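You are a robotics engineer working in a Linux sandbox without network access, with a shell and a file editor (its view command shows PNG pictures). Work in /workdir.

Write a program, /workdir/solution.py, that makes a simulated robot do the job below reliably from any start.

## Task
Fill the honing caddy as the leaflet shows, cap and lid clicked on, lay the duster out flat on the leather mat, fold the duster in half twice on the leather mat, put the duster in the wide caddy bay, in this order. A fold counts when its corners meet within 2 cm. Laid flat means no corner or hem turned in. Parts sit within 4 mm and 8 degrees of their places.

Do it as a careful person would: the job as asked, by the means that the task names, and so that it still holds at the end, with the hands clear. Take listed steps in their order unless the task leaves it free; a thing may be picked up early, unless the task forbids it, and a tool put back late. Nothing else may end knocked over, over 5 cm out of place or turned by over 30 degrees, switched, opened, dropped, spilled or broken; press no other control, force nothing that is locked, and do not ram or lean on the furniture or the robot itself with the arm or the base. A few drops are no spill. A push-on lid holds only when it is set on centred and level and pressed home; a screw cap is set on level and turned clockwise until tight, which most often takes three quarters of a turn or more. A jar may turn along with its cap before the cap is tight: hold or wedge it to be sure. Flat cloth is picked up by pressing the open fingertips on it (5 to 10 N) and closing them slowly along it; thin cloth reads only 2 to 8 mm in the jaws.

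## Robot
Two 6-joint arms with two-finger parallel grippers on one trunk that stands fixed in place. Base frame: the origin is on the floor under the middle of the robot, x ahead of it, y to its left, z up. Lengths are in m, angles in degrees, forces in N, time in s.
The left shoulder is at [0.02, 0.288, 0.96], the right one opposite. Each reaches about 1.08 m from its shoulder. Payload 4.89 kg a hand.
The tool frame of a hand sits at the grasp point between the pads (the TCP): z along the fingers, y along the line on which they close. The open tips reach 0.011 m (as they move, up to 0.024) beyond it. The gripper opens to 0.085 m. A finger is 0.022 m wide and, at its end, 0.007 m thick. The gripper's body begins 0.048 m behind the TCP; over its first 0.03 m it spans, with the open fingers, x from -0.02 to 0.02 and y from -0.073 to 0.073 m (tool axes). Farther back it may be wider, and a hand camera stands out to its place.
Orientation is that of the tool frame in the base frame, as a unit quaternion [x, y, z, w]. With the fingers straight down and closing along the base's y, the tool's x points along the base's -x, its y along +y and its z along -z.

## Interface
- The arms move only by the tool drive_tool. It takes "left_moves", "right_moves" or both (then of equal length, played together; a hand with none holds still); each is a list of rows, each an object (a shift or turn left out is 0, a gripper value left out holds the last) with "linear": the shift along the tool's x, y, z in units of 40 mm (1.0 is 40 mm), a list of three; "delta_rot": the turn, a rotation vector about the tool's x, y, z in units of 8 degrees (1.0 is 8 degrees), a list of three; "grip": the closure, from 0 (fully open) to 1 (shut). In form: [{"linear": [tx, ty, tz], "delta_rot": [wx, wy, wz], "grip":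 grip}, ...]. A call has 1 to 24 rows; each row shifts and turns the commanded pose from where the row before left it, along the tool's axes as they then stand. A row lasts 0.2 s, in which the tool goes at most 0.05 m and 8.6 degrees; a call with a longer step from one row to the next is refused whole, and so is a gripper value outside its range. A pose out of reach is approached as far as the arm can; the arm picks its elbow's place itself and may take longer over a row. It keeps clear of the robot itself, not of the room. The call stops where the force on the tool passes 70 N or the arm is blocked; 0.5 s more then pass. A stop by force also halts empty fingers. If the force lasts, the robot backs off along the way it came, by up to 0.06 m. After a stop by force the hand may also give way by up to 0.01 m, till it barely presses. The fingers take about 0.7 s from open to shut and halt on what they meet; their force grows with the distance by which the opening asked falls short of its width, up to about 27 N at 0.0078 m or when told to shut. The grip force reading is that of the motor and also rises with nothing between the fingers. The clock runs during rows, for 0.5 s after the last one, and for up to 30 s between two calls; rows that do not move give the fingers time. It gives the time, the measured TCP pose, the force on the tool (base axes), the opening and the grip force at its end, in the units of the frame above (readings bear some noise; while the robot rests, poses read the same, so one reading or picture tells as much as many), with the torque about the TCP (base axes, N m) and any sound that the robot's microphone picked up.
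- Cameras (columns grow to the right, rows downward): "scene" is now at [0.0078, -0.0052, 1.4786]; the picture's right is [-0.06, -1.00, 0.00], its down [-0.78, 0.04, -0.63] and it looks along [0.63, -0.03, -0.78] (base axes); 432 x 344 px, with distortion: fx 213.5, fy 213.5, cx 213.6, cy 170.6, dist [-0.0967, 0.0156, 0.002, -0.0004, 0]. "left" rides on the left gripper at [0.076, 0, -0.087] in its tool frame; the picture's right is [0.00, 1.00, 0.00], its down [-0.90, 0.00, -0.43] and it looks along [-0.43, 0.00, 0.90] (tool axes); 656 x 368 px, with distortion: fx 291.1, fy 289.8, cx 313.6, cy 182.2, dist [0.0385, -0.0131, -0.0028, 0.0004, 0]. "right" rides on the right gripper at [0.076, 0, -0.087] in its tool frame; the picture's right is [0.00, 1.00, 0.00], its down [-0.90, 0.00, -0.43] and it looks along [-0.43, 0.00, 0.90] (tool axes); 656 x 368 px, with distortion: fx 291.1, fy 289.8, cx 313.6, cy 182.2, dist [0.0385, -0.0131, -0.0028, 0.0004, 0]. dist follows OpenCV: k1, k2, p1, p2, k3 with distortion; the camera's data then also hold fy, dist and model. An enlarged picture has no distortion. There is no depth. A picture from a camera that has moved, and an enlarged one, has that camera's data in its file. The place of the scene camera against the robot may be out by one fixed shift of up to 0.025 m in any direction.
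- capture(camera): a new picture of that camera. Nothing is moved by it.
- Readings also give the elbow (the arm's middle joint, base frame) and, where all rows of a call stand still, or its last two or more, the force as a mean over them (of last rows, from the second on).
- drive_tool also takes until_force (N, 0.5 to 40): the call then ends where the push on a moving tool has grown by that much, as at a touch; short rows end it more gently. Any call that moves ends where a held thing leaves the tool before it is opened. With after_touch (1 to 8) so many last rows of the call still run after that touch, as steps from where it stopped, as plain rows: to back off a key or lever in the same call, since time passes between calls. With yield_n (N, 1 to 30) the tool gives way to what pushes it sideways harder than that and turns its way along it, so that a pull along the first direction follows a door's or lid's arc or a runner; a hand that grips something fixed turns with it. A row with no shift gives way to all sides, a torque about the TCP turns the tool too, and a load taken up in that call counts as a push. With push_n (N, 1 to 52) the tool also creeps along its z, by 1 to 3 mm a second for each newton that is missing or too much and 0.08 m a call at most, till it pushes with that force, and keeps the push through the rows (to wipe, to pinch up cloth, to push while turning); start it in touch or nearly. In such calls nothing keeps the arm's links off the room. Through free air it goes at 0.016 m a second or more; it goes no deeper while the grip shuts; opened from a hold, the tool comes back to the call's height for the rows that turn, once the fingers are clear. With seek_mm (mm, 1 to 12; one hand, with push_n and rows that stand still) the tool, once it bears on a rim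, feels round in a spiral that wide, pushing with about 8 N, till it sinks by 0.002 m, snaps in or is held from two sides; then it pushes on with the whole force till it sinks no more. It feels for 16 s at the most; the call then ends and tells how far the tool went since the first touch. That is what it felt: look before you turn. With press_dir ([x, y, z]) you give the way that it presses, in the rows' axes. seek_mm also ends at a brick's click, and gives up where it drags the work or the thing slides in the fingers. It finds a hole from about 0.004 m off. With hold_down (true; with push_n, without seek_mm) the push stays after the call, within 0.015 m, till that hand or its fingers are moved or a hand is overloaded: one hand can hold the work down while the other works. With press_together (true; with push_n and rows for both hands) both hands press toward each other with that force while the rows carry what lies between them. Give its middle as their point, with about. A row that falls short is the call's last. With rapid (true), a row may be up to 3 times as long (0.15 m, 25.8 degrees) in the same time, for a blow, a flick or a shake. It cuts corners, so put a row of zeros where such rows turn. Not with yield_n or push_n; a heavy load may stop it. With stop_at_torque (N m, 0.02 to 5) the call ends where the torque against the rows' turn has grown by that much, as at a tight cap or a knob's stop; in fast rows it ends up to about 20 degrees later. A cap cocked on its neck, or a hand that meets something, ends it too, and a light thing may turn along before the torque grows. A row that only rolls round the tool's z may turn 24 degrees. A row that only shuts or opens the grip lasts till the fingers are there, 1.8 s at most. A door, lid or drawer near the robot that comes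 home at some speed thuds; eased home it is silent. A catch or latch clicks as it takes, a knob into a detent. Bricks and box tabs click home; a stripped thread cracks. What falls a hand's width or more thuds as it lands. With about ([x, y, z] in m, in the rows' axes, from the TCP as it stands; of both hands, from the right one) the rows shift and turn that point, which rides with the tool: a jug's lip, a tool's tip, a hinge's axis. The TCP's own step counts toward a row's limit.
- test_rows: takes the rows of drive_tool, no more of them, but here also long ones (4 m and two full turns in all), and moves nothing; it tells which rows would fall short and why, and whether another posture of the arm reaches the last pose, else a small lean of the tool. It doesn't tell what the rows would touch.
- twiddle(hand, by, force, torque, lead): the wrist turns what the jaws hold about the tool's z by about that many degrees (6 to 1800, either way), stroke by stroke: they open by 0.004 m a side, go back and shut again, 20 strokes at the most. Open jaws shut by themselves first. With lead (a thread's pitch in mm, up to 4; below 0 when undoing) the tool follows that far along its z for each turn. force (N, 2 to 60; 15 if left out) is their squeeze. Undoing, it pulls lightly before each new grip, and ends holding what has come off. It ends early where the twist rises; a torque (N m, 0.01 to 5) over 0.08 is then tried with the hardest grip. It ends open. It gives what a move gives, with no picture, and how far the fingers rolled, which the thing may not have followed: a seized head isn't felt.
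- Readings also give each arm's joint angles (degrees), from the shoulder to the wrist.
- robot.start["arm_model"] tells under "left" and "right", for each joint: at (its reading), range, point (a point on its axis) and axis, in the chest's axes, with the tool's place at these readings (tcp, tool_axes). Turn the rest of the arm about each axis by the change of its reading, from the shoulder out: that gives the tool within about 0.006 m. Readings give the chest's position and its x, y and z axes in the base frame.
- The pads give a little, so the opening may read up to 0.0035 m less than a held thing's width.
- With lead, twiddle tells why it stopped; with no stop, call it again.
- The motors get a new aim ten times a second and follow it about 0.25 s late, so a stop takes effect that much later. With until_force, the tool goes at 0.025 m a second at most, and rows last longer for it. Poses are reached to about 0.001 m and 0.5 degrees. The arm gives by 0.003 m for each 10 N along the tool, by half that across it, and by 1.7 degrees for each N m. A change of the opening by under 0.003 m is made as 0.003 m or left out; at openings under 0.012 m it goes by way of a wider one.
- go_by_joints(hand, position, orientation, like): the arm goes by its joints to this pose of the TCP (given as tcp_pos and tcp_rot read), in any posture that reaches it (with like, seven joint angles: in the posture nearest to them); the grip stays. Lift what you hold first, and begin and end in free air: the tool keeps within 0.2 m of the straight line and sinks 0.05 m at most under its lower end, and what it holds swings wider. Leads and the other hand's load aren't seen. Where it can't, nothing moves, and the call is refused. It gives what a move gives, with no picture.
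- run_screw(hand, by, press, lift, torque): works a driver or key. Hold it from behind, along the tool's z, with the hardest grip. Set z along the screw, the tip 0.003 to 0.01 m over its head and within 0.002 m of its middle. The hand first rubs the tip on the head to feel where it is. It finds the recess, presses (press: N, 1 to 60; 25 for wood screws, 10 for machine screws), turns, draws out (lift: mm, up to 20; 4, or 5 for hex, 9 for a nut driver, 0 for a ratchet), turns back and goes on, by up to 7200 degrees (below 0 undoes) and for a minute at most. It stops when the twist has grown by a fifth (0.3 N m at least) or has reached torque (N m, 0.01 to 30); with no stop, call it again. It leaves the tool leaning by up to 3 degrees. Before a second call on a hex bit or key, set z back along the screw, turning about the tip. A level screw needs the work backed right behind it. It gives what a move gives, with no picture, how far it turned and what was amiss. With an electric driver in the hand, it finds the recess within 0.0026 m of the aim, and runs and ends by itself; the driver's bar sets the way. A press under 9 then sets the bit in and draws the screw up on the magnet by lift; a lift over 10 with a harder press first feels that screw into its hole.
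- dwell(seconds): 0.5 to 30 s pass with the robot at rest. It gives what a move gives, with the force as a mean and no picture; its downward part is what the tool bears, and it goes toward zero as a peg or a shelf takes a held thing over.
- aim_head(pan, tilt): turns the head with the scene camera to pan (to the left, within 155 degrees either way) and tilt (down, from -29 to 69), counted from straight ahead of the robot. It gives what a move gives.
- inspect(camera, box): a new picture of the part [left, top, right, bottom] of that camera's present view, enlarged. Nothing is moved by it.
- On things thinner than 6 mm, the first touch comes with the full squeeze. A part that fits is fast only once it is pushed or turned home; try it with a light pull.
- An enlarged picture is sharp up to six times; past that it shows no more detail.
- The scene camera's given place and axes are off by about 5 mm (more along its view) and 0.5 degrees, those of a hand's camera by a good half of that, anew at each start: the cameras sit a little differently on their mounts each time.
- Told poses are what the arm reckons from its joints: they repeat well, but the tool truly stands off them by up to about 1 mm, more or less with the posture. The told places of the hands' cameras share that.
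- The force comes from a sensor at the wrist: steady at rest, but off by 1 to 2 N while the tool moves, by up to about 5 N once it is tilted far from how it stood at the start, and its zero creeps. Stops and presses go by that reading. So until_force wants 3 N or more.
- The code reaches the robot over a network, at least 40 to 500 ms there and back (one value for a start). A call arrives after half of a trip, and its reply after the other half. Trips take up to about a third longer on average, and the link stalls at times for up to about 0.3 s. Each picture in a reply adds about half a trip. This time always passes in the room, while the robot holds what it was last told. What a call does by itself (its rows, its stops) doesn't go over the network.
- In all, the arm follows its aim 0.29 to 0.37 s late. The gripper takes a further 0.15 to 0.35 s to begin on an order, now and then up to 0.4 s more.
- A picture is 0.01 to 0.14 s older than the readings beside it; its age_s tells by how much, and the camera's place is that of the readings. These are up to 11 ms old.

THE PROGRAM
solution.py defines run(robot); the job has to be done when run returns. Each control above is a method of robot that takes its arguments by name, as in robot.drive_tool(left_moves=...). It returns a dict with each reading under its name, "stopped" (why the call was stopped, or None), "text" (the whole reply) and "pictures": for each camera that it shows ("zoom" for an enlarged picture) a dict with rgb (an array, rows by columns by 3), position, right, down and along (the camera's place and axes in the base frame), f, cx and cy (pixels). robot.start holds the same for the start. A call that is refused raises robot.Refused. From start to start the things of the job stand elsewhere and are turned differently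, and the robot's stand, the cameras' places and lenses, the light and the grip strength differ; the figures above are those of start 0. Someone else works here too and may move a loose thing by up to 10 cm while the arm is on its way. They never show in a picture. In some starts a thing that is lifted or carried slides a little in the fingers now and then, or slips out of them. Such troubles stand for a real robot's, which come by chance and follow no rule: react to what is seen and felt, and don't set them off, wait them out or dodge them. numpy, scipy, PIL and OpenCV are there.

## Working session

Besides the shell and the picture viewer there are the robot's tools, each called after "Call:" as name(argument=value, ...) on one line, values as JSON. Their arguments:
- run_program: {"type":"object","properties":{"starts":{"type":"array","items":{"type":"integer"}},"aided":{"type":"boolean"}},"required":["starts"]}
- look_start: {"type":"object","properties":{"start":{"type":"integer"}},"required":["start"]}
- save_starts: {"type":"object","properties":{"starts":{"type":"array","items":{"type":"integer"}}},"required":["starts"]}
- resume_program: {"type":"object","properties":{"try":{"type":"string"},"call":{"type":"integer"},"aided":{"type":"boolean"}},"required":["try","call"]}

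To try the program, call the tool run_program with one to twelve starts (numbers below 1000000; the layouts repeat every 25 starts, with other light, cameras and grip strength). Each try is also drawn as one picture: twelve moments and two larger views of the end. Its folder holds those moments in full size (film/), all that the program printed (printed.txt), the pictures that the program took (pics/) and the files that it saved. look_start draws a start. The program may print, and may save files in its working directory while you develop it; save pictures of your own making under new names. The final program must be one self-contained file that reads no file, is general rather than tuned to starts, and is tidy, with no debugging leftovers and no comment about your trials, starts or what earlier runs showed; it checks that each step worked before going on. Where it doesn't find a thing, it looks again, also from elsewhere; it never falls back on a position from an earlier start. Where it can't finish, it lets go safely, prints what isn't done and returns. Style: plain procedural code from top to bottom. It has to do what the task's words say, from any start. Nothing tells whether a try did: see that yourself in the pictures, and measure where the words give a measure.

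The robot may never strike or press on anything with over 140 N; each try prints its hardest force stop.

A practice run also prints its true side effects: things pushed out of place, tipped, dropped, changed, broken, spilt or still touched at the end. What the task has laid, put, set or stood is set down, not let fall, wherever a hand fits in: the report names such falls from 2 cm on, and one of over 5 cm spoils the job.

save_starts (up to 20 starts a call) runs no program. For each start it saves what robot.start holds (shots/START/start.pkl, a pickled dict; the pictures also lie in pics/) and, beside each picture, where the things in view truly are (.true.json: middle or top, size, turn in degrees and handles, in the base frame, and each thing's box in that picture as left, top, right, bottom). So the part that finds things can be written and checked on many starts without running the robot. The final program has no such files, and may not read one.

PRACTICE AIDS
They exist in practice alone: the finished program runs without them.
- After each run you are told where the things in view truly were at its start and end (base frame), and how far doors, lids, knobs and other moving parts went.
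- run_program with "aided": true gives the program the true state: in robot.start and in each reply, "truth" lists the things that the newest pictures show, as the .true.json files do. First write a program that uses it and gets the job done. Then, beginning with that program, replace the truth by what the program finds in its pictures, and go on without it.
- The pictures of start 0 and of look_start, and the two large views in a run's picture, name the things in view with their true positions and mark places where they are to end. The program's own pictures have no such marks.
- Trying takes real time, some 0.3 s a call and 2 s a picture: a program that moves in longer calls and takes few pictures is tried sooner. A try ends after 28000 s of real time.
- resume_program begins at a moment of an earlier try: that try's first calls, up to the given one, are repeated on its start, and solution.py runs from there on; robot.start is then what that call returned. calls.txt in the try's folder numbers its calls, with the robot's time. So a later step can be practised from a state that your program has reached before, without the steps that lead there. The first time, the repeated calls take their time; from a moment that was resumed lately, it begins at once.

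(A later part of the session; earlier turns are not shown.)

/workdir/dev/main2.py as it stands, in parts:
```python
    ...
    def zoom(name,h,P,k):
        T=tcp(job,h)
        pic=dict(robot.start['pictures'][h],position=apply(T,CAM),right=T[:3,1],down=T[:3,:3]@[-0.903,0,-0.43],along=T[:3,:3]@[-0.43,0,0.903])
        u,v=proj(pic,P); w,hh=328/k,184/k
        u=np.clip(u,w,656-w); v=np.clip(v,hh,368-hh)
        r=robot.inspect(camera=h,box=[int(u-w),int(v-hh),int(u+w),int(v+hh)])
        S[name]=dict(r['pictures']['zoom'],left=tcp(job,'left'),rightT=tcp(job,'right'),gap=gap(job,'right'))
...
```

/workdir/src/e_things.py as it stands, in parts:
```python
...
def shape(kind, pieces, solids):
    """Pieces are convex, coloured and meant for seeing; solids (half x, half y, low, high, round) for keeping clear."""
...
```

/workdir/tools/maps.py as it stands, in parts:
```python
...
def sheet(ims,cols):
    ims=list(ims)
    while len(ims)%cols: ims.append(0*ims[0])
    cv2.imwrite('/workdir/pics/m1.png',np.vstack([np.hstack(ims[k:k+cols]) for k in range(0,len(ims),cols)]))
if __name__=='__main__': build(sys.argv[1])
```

```bash
cd /workdir && cat src/h_plan.py && cat > tools/zs.py <<'E'
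import sys,glob,cv2,numpy as np
# zs.py cols h RUN_startS first last [...]: the program's own zoom pictures, by index
cols,h=int(sys.argv[1]),int(sys.argv[2]); ims=[]; a=sys.argv[3:]; w=int(h*1.5)
for d,i,k in zip(a[::3],a[1::3],a[2::3]):
    F=sorted(glob.glob('/workdir/runs/%s/pics/*zoom.png'%d),key=lambda f:int(f.split('/')[-1].split('_')[0]))
    for f in F[int(i):int(k) or None]:
        im=cv2.imread(f); s=min(w/im.shape[1],h/im.shape[0]); im=cv2.resize(im,None,fx=s,fy=s,interpolation=cv2.INTER_AREA)[:h,:w]; t=np.zeros((h,w,3),np.uint8); t[:im.shape[0],:im.shape[1]]=im
        cv2.putText(t,d[-3:]+' '+f.split('/')[-1][:-9],(2,12),0,.45,(0,0,255),1); ims.append(t)
while len(ims)%cols: ims.append(0*ims[0])
cv2.imwrite('/workdir/pics/m1.png',np.vstack([np.hstack(ims[k:k+cols]) for k in range(0,len(ims),cols)]))
E
python tools/zs.py 6 170 065_start304 -30 -18 065_start313 -30 -18
```

```text
# ---------------------------------------------------------------- choosing grasps

TAKING_ROOM, LEAVING_ROOM, HOVER = 0.012, 0.005, 0.038


@functools.lru_cache(maxsize=None)
def grasps(name):
    """Ways to hold a part: the tool's pose in the part's frame, the width held and how awkward it is."""
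    kind, found = SHAPES[name]["kind"], []

    def add(width, x, z, tilt, cost, frame=np.eye(4)):
        for roll in (0, 180):
            axes = turn([0, 1, 0], tilt) @ tool_axes(-UP, heading(roll))
            found.append((frame @ pose([x, 0, z], axes) @ pose((0.011 - tip_reach(width)) * UP), width, cost))

    for tilt in (0, 12, 22, 30, 37, 45, 52, 60, 70, 80, 90, 105, 120, 135):
        corner = 0.011 * np.abs(heading(tilt)).sum()
        if kind == "bench stone" and tilt <= 60:
            for x in (0, 0.018, -0.018, 0.034):
                add(0.014, x, 0.0245 + corner, tilt, tilt / 30 + 50 * abs(x))
            if tilt == 45:
                add(0.042, 0.034, corner - 0.005, tilt, 5, pose(0.021 * UP, turn([1, 0, 0], 90)))
        elif kind in ("slip stone", "brush"):
            for z in (0.061, 0.048) if tilt < 90 else (0.04,):
                add(0.013, corner - 0.0045 if tilt > 25 else 0, z, tilt, abs(tilt - 45) / 20 + 60 * (0.061 - z) if tilt < 90 else tilt / 45)
        elif SHAPES[name]["round"] and tilt <= 70:
            width = 2 * SHAPES[name]["solids"][0][0]
            add(width, 0, {"bottle": 0.037, "pot": 0.0245, "cap": 0.004, "lid": 0.002}[kind] + corner, tilt, tilt / 20)
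            if kind == "cap" and tilt == 45:
                add(width, corner - 0.007, 0.014, tilt, 5)
    return sorted(found, key=lambda grasp: grasp[2])


@functools.lru_cache(maxsize=None)
def symmetries(name):
    kind, middle = SHAPES[name]["kind"], SHAPES[name]["middle"]
    step = 5 if SHAPES[name]["round"] else 180 if kind == "bench stone" else 90
    return [pose(middle, turn(UP, spin) @ turn([1, 0, 0], flip)) @ pose(-middle)
            for flip in ((0, 180) if "stone" in kind else (0,)) for spin in range(0, 360, step)]


def posture_cost(T, opening, solids, heap, limit=np.inf):
    """How ill the right arm stands with the tool at T; infinite where it can't get there from above."""
    joints = solve_arm("right", T)
    if joints is None or T[2, 2] > -0.15:
        return np.inf
    cost = max(0, 45 - joints[2]) / 12 + abs(joints[5]) / 200
    if cost >= limit or solve_arm("right", shifted(T, 0.06 * UP)) is None:
        return np.inf
    balls = arm_balls("right", joints, opening)
    room = distances(solids, balls[:, :3]) - 1.1 * balls[:, 3]
    if room.min() < 0.0008:
        return np.inf
    if heap is not None:
        cost += 200 * max(0.0, 0.015 - distance_to(heap, balls))
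    return cost + 0.012 / (room[balls[:, 3] > 0].min() + 0.002)


def best_hold(job, name, T, grasp, spare, twist=0):
    """The cost of the easiest of the like ways to have this grasp on a part at T, and the part's pose for it.

    With a twist, the closing fingers turn the part by that much where it stands."""
    solids, heap = obstacles(job, [name, "duster"]), stack_solids(job["heap"]) if job["heap"] else None
    least, best = np.inf, T
    for S in symmetries(name):
        turned = T @ S
        if twist:
            turned = nudged(turned, apply(turned @ grasp[0], 0.013 * UP), np.eye(3), np.array([0, 0, 0, 0, 0, twist]))
            if overlaps(job, name, turned, 0.001):
                continue
        cost = posture_cost(turned @ grasp[0], grasp[1] + spare, solids, heap, least)
        if cost < least:
            least, best = cost, turned
    return least, best


def takings(job, name, T, room=TAKING_ROOM):
    """The grasps with which a part can be taken where it lies: cost, grasp, the part's pose and the opening."""
    for twists in ((0,), (20, -20), (35, -35))[:3 if SHAPES[name]["kind"] == "bench stone" else 1]:
        found = []
        for grasp, twist in itertools.product(grasps(name), twists):
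            if grasp[2] < min([option[0] for option in found], default=np.inf) + 2.5:
                spare = room + 0.0006 * abs(twist)
                cost, held = best_hold(job, name, T, grasp, spare, twist)
                found.append((cost + grasp[2], grasp, held, grasp[1] + spare))
        if min(option[0] for option in found) < 7:
            break
    return sorted([option for option in found if option[0] < np.inf], key=lambda option: option[0])


def plan_carry(job, name, options, end):
    """The easiest of these ways to take a part that also sets it down at the end pose, or None."""
    best = None
    for taking, grasp, first, opening in options:
        if best is None or taking + 0.5 < best["cost"]:
            leaving, last = best_hold(job, name, end, grasp, LEAVING_ROOM)
            if taking + leaving < (best["cost"] if best else np.inf):
                best = {"cost": taking + leaving, "grasp": grasp[0], "width": grasp[1], "opening": opening, "from": first, "to": last}
    return best


def free_spots(job, name):
    """Roomy places on the bare bench or the mat, the handiest first."""
    grid = apply(job["bench"], [(u, v, 0) for u in np.arange(-0.1, 0.7, 0.02) for v in np.arange(-0.3, 0.09, 0.02)])
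    high = distances(obstacles(job, [name]), grid + 0.06 * UP)
    low = distances(stack_solids(things_as_solids(job, [name, "mat"]) + job["heap"]), grid + 0.005 * UP)
    inset = 0.153 - np.abs(apply(inverse(job["things"]["mat"]), grid)[:, :2]).max(1)
    reach = norm((grid - ARM_BASE)[:, :2])
    costs = norm(grid - job["things"][name][:3, 3]) + 1.5 * reach + 8 * np.maximum(0.085 - low, 0)
    fit_for_it = (high > 0.05) & (low > 0.055) & (np.abs(inset) > 0.05) & (reach < 0.92)
    chosen = []
    for spot in (grid + 0.003 * UP * (inset > 0)[:, None])[fit_for_it][np.argsort(costs[fit_for_it])]:
        if all(norm(spot - other_spot) > 0.07 for other_spot in chosen):
            chosen.append(spot)
    return chosen[:4]


def seat_of(job, name):
    holder, place = SEATS[name]
    return job["things"][holder] @ pose(np.array(place) / 1000)


def plan_aside(job, name):
    """A carry that sets a part down as it stands, on a free spot within easy reach."""
    options, axes = takings(job, name, job["things"][name]), job["things"][name][:3, :3]
    plans = (plan_carry(job, name, options, resting(name, axes, spot)) for spot in free_spots(job, name))
    return next(filter(None, plans), None)


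def plan_step(job, name):
    """The next carry of a part, and whether it ends in the seat; if not, it ends where a new grasp will do."""
    options, seat = takings(job, name, job["things"][name]), seat_of(job, name)
    direct = plan_carry(job, name, options, seat)
    if not options or (direct and direct["cost"] < 11):
        return direct, True
    for spot, axes in itertools.product(free_spots(job, name), ways_to_lie(name)):
        detours = []
        for yaw in [0] if SHAPES[name]["round"] and axes[2, 2] > 0.9 else range(0, 360, 30):
            halfway = resting(name, turn(UP, yaw) @ axes, spot)
            first = plan_carry(job, name, options, halfway)
            second = first and plan_carry(job, name, takings(job, name, halfway), seat)
            if second and (direct is None or second["cost"] < direct["cost"] - 3):
                detours.append((0.3 * first["cost"] + second["cost"], first))
        if detours:
            return min(detours, key=lambda detour: detour[0])[1], False
    return direct, True
```

View /workdir/pics/m1.png

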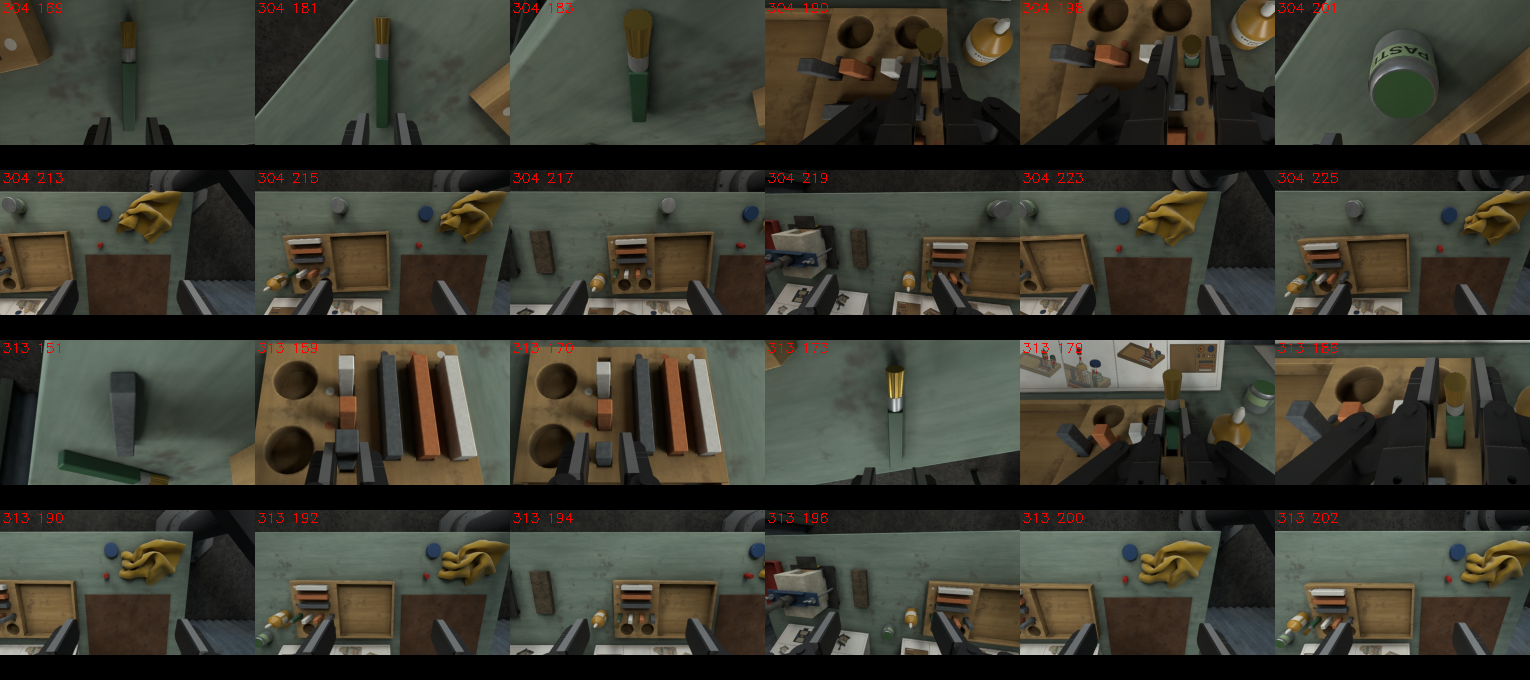

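```bash
cd /workdir; ls; ls src tools dev; wc -l src/*.py
```

```text
dev
pics
runs
shots
solution.py
src
start0
tools
dev:
D0.pkl
cloth1.py
cloth2.py
clothlib.py
col1.py
col2.py
full.py
hook.py
main1.py
main2.py
meas1.py
meas2.py
meas3.py
ply_data.py
snap.py
survey1.py
survey2.py
t_124.py
t_215.py
t_bay.py
t_bright.py
t_corner.py
t_corner2.py
t_ear.py
t_ear2.py
t_ear3.py
t_first.py
t_flat9.py
t_hem.py
t_kin.py
t_lack.py
t_lay.py
t_paint.py
t_pair.py
t_pair2.py
t_pair3.py
t_pair4.py
t_pair5.py
t_plan.py
t_ply.py
t_ply2.py
t_ply3.py
t_ply4.py
t_ply5.py
t_pull2.py
t_r3.py
t_r4.py
t_r5.py
t_r6.py
t_reach.py
t_reach2.py
t_roll2.py
t_rot.py
t_route.py
t_seat.py
t_see.py
t_shake.py
t_side.py
t_side2.py
t_side3.py
t_smoke.py
t_stow.py
which.py
x1.py
x2.py
x_R.py
x_stow.py

src:
a_kin.py
b_move.py
c_cam.py
d_colour.py
e_things.py
f_see.py
g_survey.py
h_plan.py
i_parts.py
j_cloth_see.py
k_cloth.py
z_run.py

tools:
build.sh
cl.py
corner.py
data.py
draw.py
ed.py
f1.py
f2.py
layouts.py
lays.py
lg.sh
maps.py
mont.py
names.py
pic.py
roll.py
seq.py
seq2.py
show.py
slides.py
snap.py
step.py
t_refresh.py
top.py
zs.py
   182 src/a_kin.py
   141 src/b_move.py
    74 src/c_cam.py
    60 src/d_colour.py
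   108 src/e_things.py
   252 src/f_see.py
   122 src/g_survey.py
   148 src/h_plan.py
   288 src/i_parts.py
   187 src/j_cloth_see.py
   484 src/k_cloth.py
    19 src/z_run.py
  2065 total
```

```bash
cd /workdir; cat src/i_parts.py
```

```text
# ---------------------------------------------------------------- handling the parts

SLANTS = [0.2, 0.4, 0.0]


def likest(name, T, like):
    """Of the poses that look the same as T, the one nearest to another pose."""
    if SHAPES[name]["round"]:
        return pose(T[:3, 3], tool_axes(T[:3, 2], like[:3, 0]))
    return min((T @ S for S in symmetries(name)), key=lambda same: norm(turn_between(same, like)))


def apart(name, A, B):
    """How far any point of a thing moves between two poses."""
    return float(norm(apply(A, SHAPES[name]["hull"]) - apply(B, SHAPES[name]["hull"])).max())


def lower(job, by, limit, step):
    """Goes straight down till the push has grown to the limit; tells why it stopped early."""
    return rise(job, ["right"], -by, step=step, until_force=limit)


def settle_at(job, goal, step=0.01):
    for _ in range(3):
        stopped = drive(job, {"right": [goal]}, step=step)
        if stopped or (norm(tcp(job, "right")[:3, 3] - goal[:3, 3]) < 0.0006 and norm(turn_between(tcp(job, "right"), goal)) < 0.3):
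            break


def holding(job, plan):
    return abs(gap(job, "right") - plan["width"] + 0.0015) < 0.0045


def seen_close(job, name, known):
    """The pose of a part right below the fingers, or None where it is no longer there."""
    hull = apply(known, SHAPES[name]["hull"])
    view = look(job, "right", np.vstack([hull + way for way in 0.02 * np.vstack([np.eye(3), -np.eye(3)])]), 1.0)
    found = search(job, [view], name, [known[:3, :3]], [hull[:, 2].min()], hunch=known)
    if found is not None and apart(name, likest(name, found, known), known) < 0.012:
        return likest(name, found, known)
    if name == "brush":
        # A sheen may give its handle the bench's colour.
        found, match, _ = fit(job, [view], "bristles", known, [0.002, 0.002, 0, 0, 0, 0.3], 0.006)
        return found if match > 0.7 else None
    return None


def take(job, name, plan):
    """Takes a part up and gives its pose in the hand, or None where it isn't where it was or can't be gripped."""
    known, goal = job["things"][name], plan["from"] @ plan["grasp"]
    found = seen_close(job, name, known) if travel(job, "right", shifted(goal, 0.06 * UP), plan["opening"], rest=2) else None
    del job["things"][name]
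    if found is None:
        return None
    goal = found @ inverse(known) @ goal
    drive(job, {"right": [shifted(goal, 0.05 * UP)]})
    drive(job, {"right": [goal]}, step=0.005, until_force=5)
    if abs(tcp(job, "right")[2, 3] - goal[2, 3]) < 0.003:
        grip(job, "right", 0)
    off, gripped = inverse(tcp(job, "right")) @ goal, holding(job, plan)
    if not gripped:
        grip(job, "right", plan["opening"])
    rise(job, ["right"], 0.05, step=0.015)
    return pose(off[:3, 3] * [1, 0, 1]) @ inverse(plan["grasp"]) if gripped else None


def held_as_seen(job, view, name, held):
    """The part's pose in the hand, corrected where the picture shows that it has slid."""
    hand, most = tcp(job, "right"), 0.2 * SHAPES[name]["span"]
    _, firm_match, _ = fit(job, [view], name, hand @ held, [0.0003, 0.0003, 0.0003, 0.1, 0.1, 0.1], 0.002, hand[:3, :3])
    slid, slid_match, _ = fit(job, [view], name, hand @ held, [0.003, 0.0001, 0.003, 0.1, 4, 0.1], min(most, 0.014), hand[:3, :3])
    return inverse(hand) @ slid if slid_match > firm_match + 0.15 and apart(name, slid, hand @ held) < most else held


def lie_there(job, views, poses):
    """Tells whether the things lie at these poses, as far as the pictures show."""
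    fits = np.array([fit(job, views, name, T, [0.001, 0.001, 0.001, 0.3, 0.3, 1], 0.004)[1:] for name, T in poses.items()])
    return fits[:, 1].sum() < 0.2 or np.average(fits[:, 0], weights=fits[:, 1]) > 0.42


def refresh_caddy(job, view):
    """Refines the place of the caddy; tells whether it is still there."""
    caddy, count = caddy_by_dots(job, view, job["things"]["caddy"], [0.0015, 0.0015, 0.0004, 0, 0, 0.4], 0.005)
    if count >= 2:
        move_caddy(job, caddy)
    return count >= 2 or lie_there(job, [view], {name: job["things"][name] for name in ["caddy"] + job["seated"]})


def insert(job, name, held, seat, spread):
    """Lowers a part into its hole, trying round about where it meets the rim; tells whether it went in."""
    goal = seat @ inverse(held)
    settle_at(job, shifted(goal, 0.03 * UP))
    for x, y in sorted(itertools.product((0, -1, 1), repeat=2), key=norm):
        if x or y:
            over = shifted(goal, 0.028 * UP + spread * job["things"]["caddy"][:3, :3] @ (x, y, 0))
            drive(job, {"right": [shifted(tcp(job, "right"), (over[2, 3] - tcp(job, "right")[2, 3]) * UP), over]})
        lower(job, tcp(job, "right")[2, 3] - goal[2, 3] + 0.003, 4, 0.0025)
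        short = tcp(job, "right")[2, 3] - goal[2, 3]
        if 0.003 < short < 0.013:
            lower(job, short, 7, 0.0025)
        if short < 0.013:
            return True
    return False


def press_on(job, name, held, seat):
    """Presses a cap or lid home; tells whether it clicked."""
    goal = seat @ inverse(held)
    settle_at(job, shifted(goal, (SHAPES[SEATS[name][0]]["height"] - SEATS[name][1][2] / 1000 + 0.007) * UP))
    job["heard"] = []
    lower(job, tcp(job, "right")[2, 3] - goal[2, 3] + 0.004, 4, 0.002)
    if tcp(job, "right")[2, 3] - goal[2, 3] > 0.011:
        return False
    for push in (24, 10):
        lower(job, 0.014, push, 0.0015)
        if any("snap" in sound or "click" in sound for sound in job["heard"]):
            return True
    return False


def set_down(job, height):
    """Lowers what is held till it touches; a touch well above this height of the hand is tried once more."""
    for _ in range(2):
        lower(job, 0.2, 3, 0.004)
        if tcp(job, "right")[2, 3] < height + 0.009:
            break


def let_go(job, width):
    rise(job, ["right"], 0.0005)
    grip(job, "right", width + LEAVING_ROOM)
    rise(job, ["right"], 0.06, step=0.015, rest=1)


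def bring_over(job, name, held, end):
    load = moved_balls(held, np.pad(SHAPES[name]["hull"], ((0, 0), (0, 1))))
    return travel(job, "right", shifted(end @ inverse(held), HOVER * UP), load=load, rest=2)


def deliver(job, name, plan, held):
    """Puts the held part into its seat; gives its pose there, or None."""
    end = plan["to"]
    for spread in (0.0015, 0.003):
        if not bring_over(job, name, held, end) or not holding(job, plan):
            break
        shown = np.vstack([apply(tcp(job, "right") @ held, SHAPES[name]["hull"]), apply(job["things"]["caddy"], DOTS)])
        view = look(job, "right", shown, 1.25)
        held = held_as_seen(job, view, name, held)
        job["things"][name] = tcp(job, "right") @ held
        still_there = refresh_caddy(job, view)
        del job["things"][name]
        if not still_there:
            break
        end, clear = likest(name, seat_of(job, name), end), tcp(job, "right")[2, 3]
        seated = insert(job, name, held, end, spread) if SEATS[name][0] == "caddy" else press_on(job, name, held, end)
        if seated and holding(job, plan):
            return end
        rise(job, ["right"], clear - tcp(job, "right")[2, 3], step=0.008)
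    return None


def carry(job, name, plan, to_seat):
    """Takes a part to where the plan says, or else back to where it lay; then looks whether it is there."""
    held = take(job, name, plan)
    if held is None:
        return
    if to_seat:
        end = deliver(job, name, plan, held) if holding(job, plan) else None
    else:
        end = plan["to"] if holding(job, plan) and bring_over(job, name, held, plan["to"]) and holding(job, plan) else None
    if end is None:
        if "left the tool" in job["now"]["text"] or grip(job, "right", 0) < 0.004:
            let_go(job, plan["opening"])
            return
        bring_over(job, name, held, plan["from"])
    if end is None or not to_seat:
        set_down(job, tcp(job, "right")[2, 3] - HOVER)
    let_go(job, gap(job, "right"))
    if end is not None:
        shown = apply(end, SHAPES[name]["hull"])
        view = look(job, "right", np.vstack([shown, apply(job["things"]["caddy"], DOTS)]) if to_seat else shown, 1.3)
        if lie_there(job, [view], {name: end}) or (to_seat and lie_there(job, survey(job, [0.45]), {name: end})):
            job["things"][name] = end
            if to_seat:
                job["seated"].append(name)
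                refresh_caddy(job, view)


def find_again(job, name, slant):
    views = survey(job, slant=slant)
    if find_caddy(job, views):
        find_parts(job, views, [name])


def put_aside(job, name):
    """Sets a part down on a free spot within easy reach, if there is one; anew after each mishap."""
    for slant in SLANTS:
        plan = name in job["things"] and plan_aside(job, name)
        if plan:
            carry(job, name, plan, False)
        if name in job["things"]:
            break
        find_again(job, name, slant)


def seat_part(job, name):
    """Finds a part and brings it to its seat, anew after each mishap; tells whether it sits there."""
    slants = SLANTS * 2
    for _ in range(14):
        if name not in job["things"]:
            if not slants:
                break
            find_again(job, name, slants.pop(0))
            continue
        plan, to_seat = plan_step(job, name)
        if plan is None:
            del job["things"][name]
            continue
        carry(job, name, plan, to_seat)
        if name in job["seated"]:
            return True
    return False


def foreseen(job, upto, caddy):
    """The job as it will stand, with the caddy at this pose, when all parts before the named one are seated."""
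    later = dict(job, things=dict(job["things"], caddy=caddy))
    for name in itertools.takewhile(lambda name: name != upto, SEATS):
        later["things"][name] = seat_of(later, name)
    return later


def fetch_early(job, name):
    """Brings a far part nearer now if the parts that stand in the caddy later would bar the way to it."""
    if name in job["things"]:
        later = foreseen(job, "pot", job["things"]["caddy"])
        plan = plan_carry(later, name, takings(later, name, job["things"][name]), seat_of(later, name))
        if plan is None or plan["cost"] > 8:
            put_aside(job, name)


def wells_cost(job, caddy):
    """How hard it will be to get at the pot's well with the caddy at this pose."""
    later = {name: foreseen(job, name, caddy) for name in ("pot", "lid")}
    return max(min(grasp[2] + best_hold(later[name], name, seat_of(later[name], name), grasp, LEAVING_ROOM)[0]
                   for grasp in grasps(name)[:8]) for name in later)


def swing_caddy(job):
    """Where the wells are out of easy reach, draws that end of the caddy a little nearer by a seated stone."""
    caddy, handle = job["things"]["caddy"], "fine bench stone"
    pivot = caddy[:3, 3] - 0.135 * job["bench"][:3, 0]
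    for angle in (0, 7, 12, 17):
        swing = nudged(np.eye(4), pivot, np.eye(3), np.array([0, 0, 0, 0, 0, -angle]))
        if wells_cost(job, swing @ caddy) < 4:
            break
    if angle == 0:
        return
    job["things"]["caddy"] = swing @ caddy
    in_the_way = [name for name in SEATS if name in job["things"] and name not in job["seated"] and distances(
        stack_solids(solids_of("caddy", swing @ caddy)), apply(job["things"][name], SHAPES[name]["hull"])).min() < 0.02]
    heap, job["heap"], job["things"]["caddy"] = job["heap"], job["heap"] + solids_of("caddy", swing @ caddy), caddy
    for name in in_the_way:
        put_aside(job, name)
    job["heap"] = heap
    options = takings(job, handle, job["things"][handle], 0.005)
    if options:
        hold = options[0][2] @ options[0][1][0]
        if travel(job, "right", shifted(hold, 0.03 * UP), 0.019) and not drive(job, {"right": [hold]}, step=0.005, until_force=5):
            grip(job, "right", 0)
            drive(job, {"right": [swing @ hold]}, step=0.005, until_force=30)
            let_go(job, 0.014)
            move_caddy(job, swing @ caddy)
    find_caddy(job, survey(job, [0.45]))


def fill_caddy(job):
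    for name in SEATS:
        if name == "fine slip stone":
            for far in sorted(("bottle", "pot"), key=lambda far: norm(job["things"].get(far, np.eye(4))[:3, 3] - ARM_BASE)):
                fetch_early(job, far)
        if name == "pot":
            swing_caddy(job)
        if not seat_part(job, name):
            return False
    return True
```

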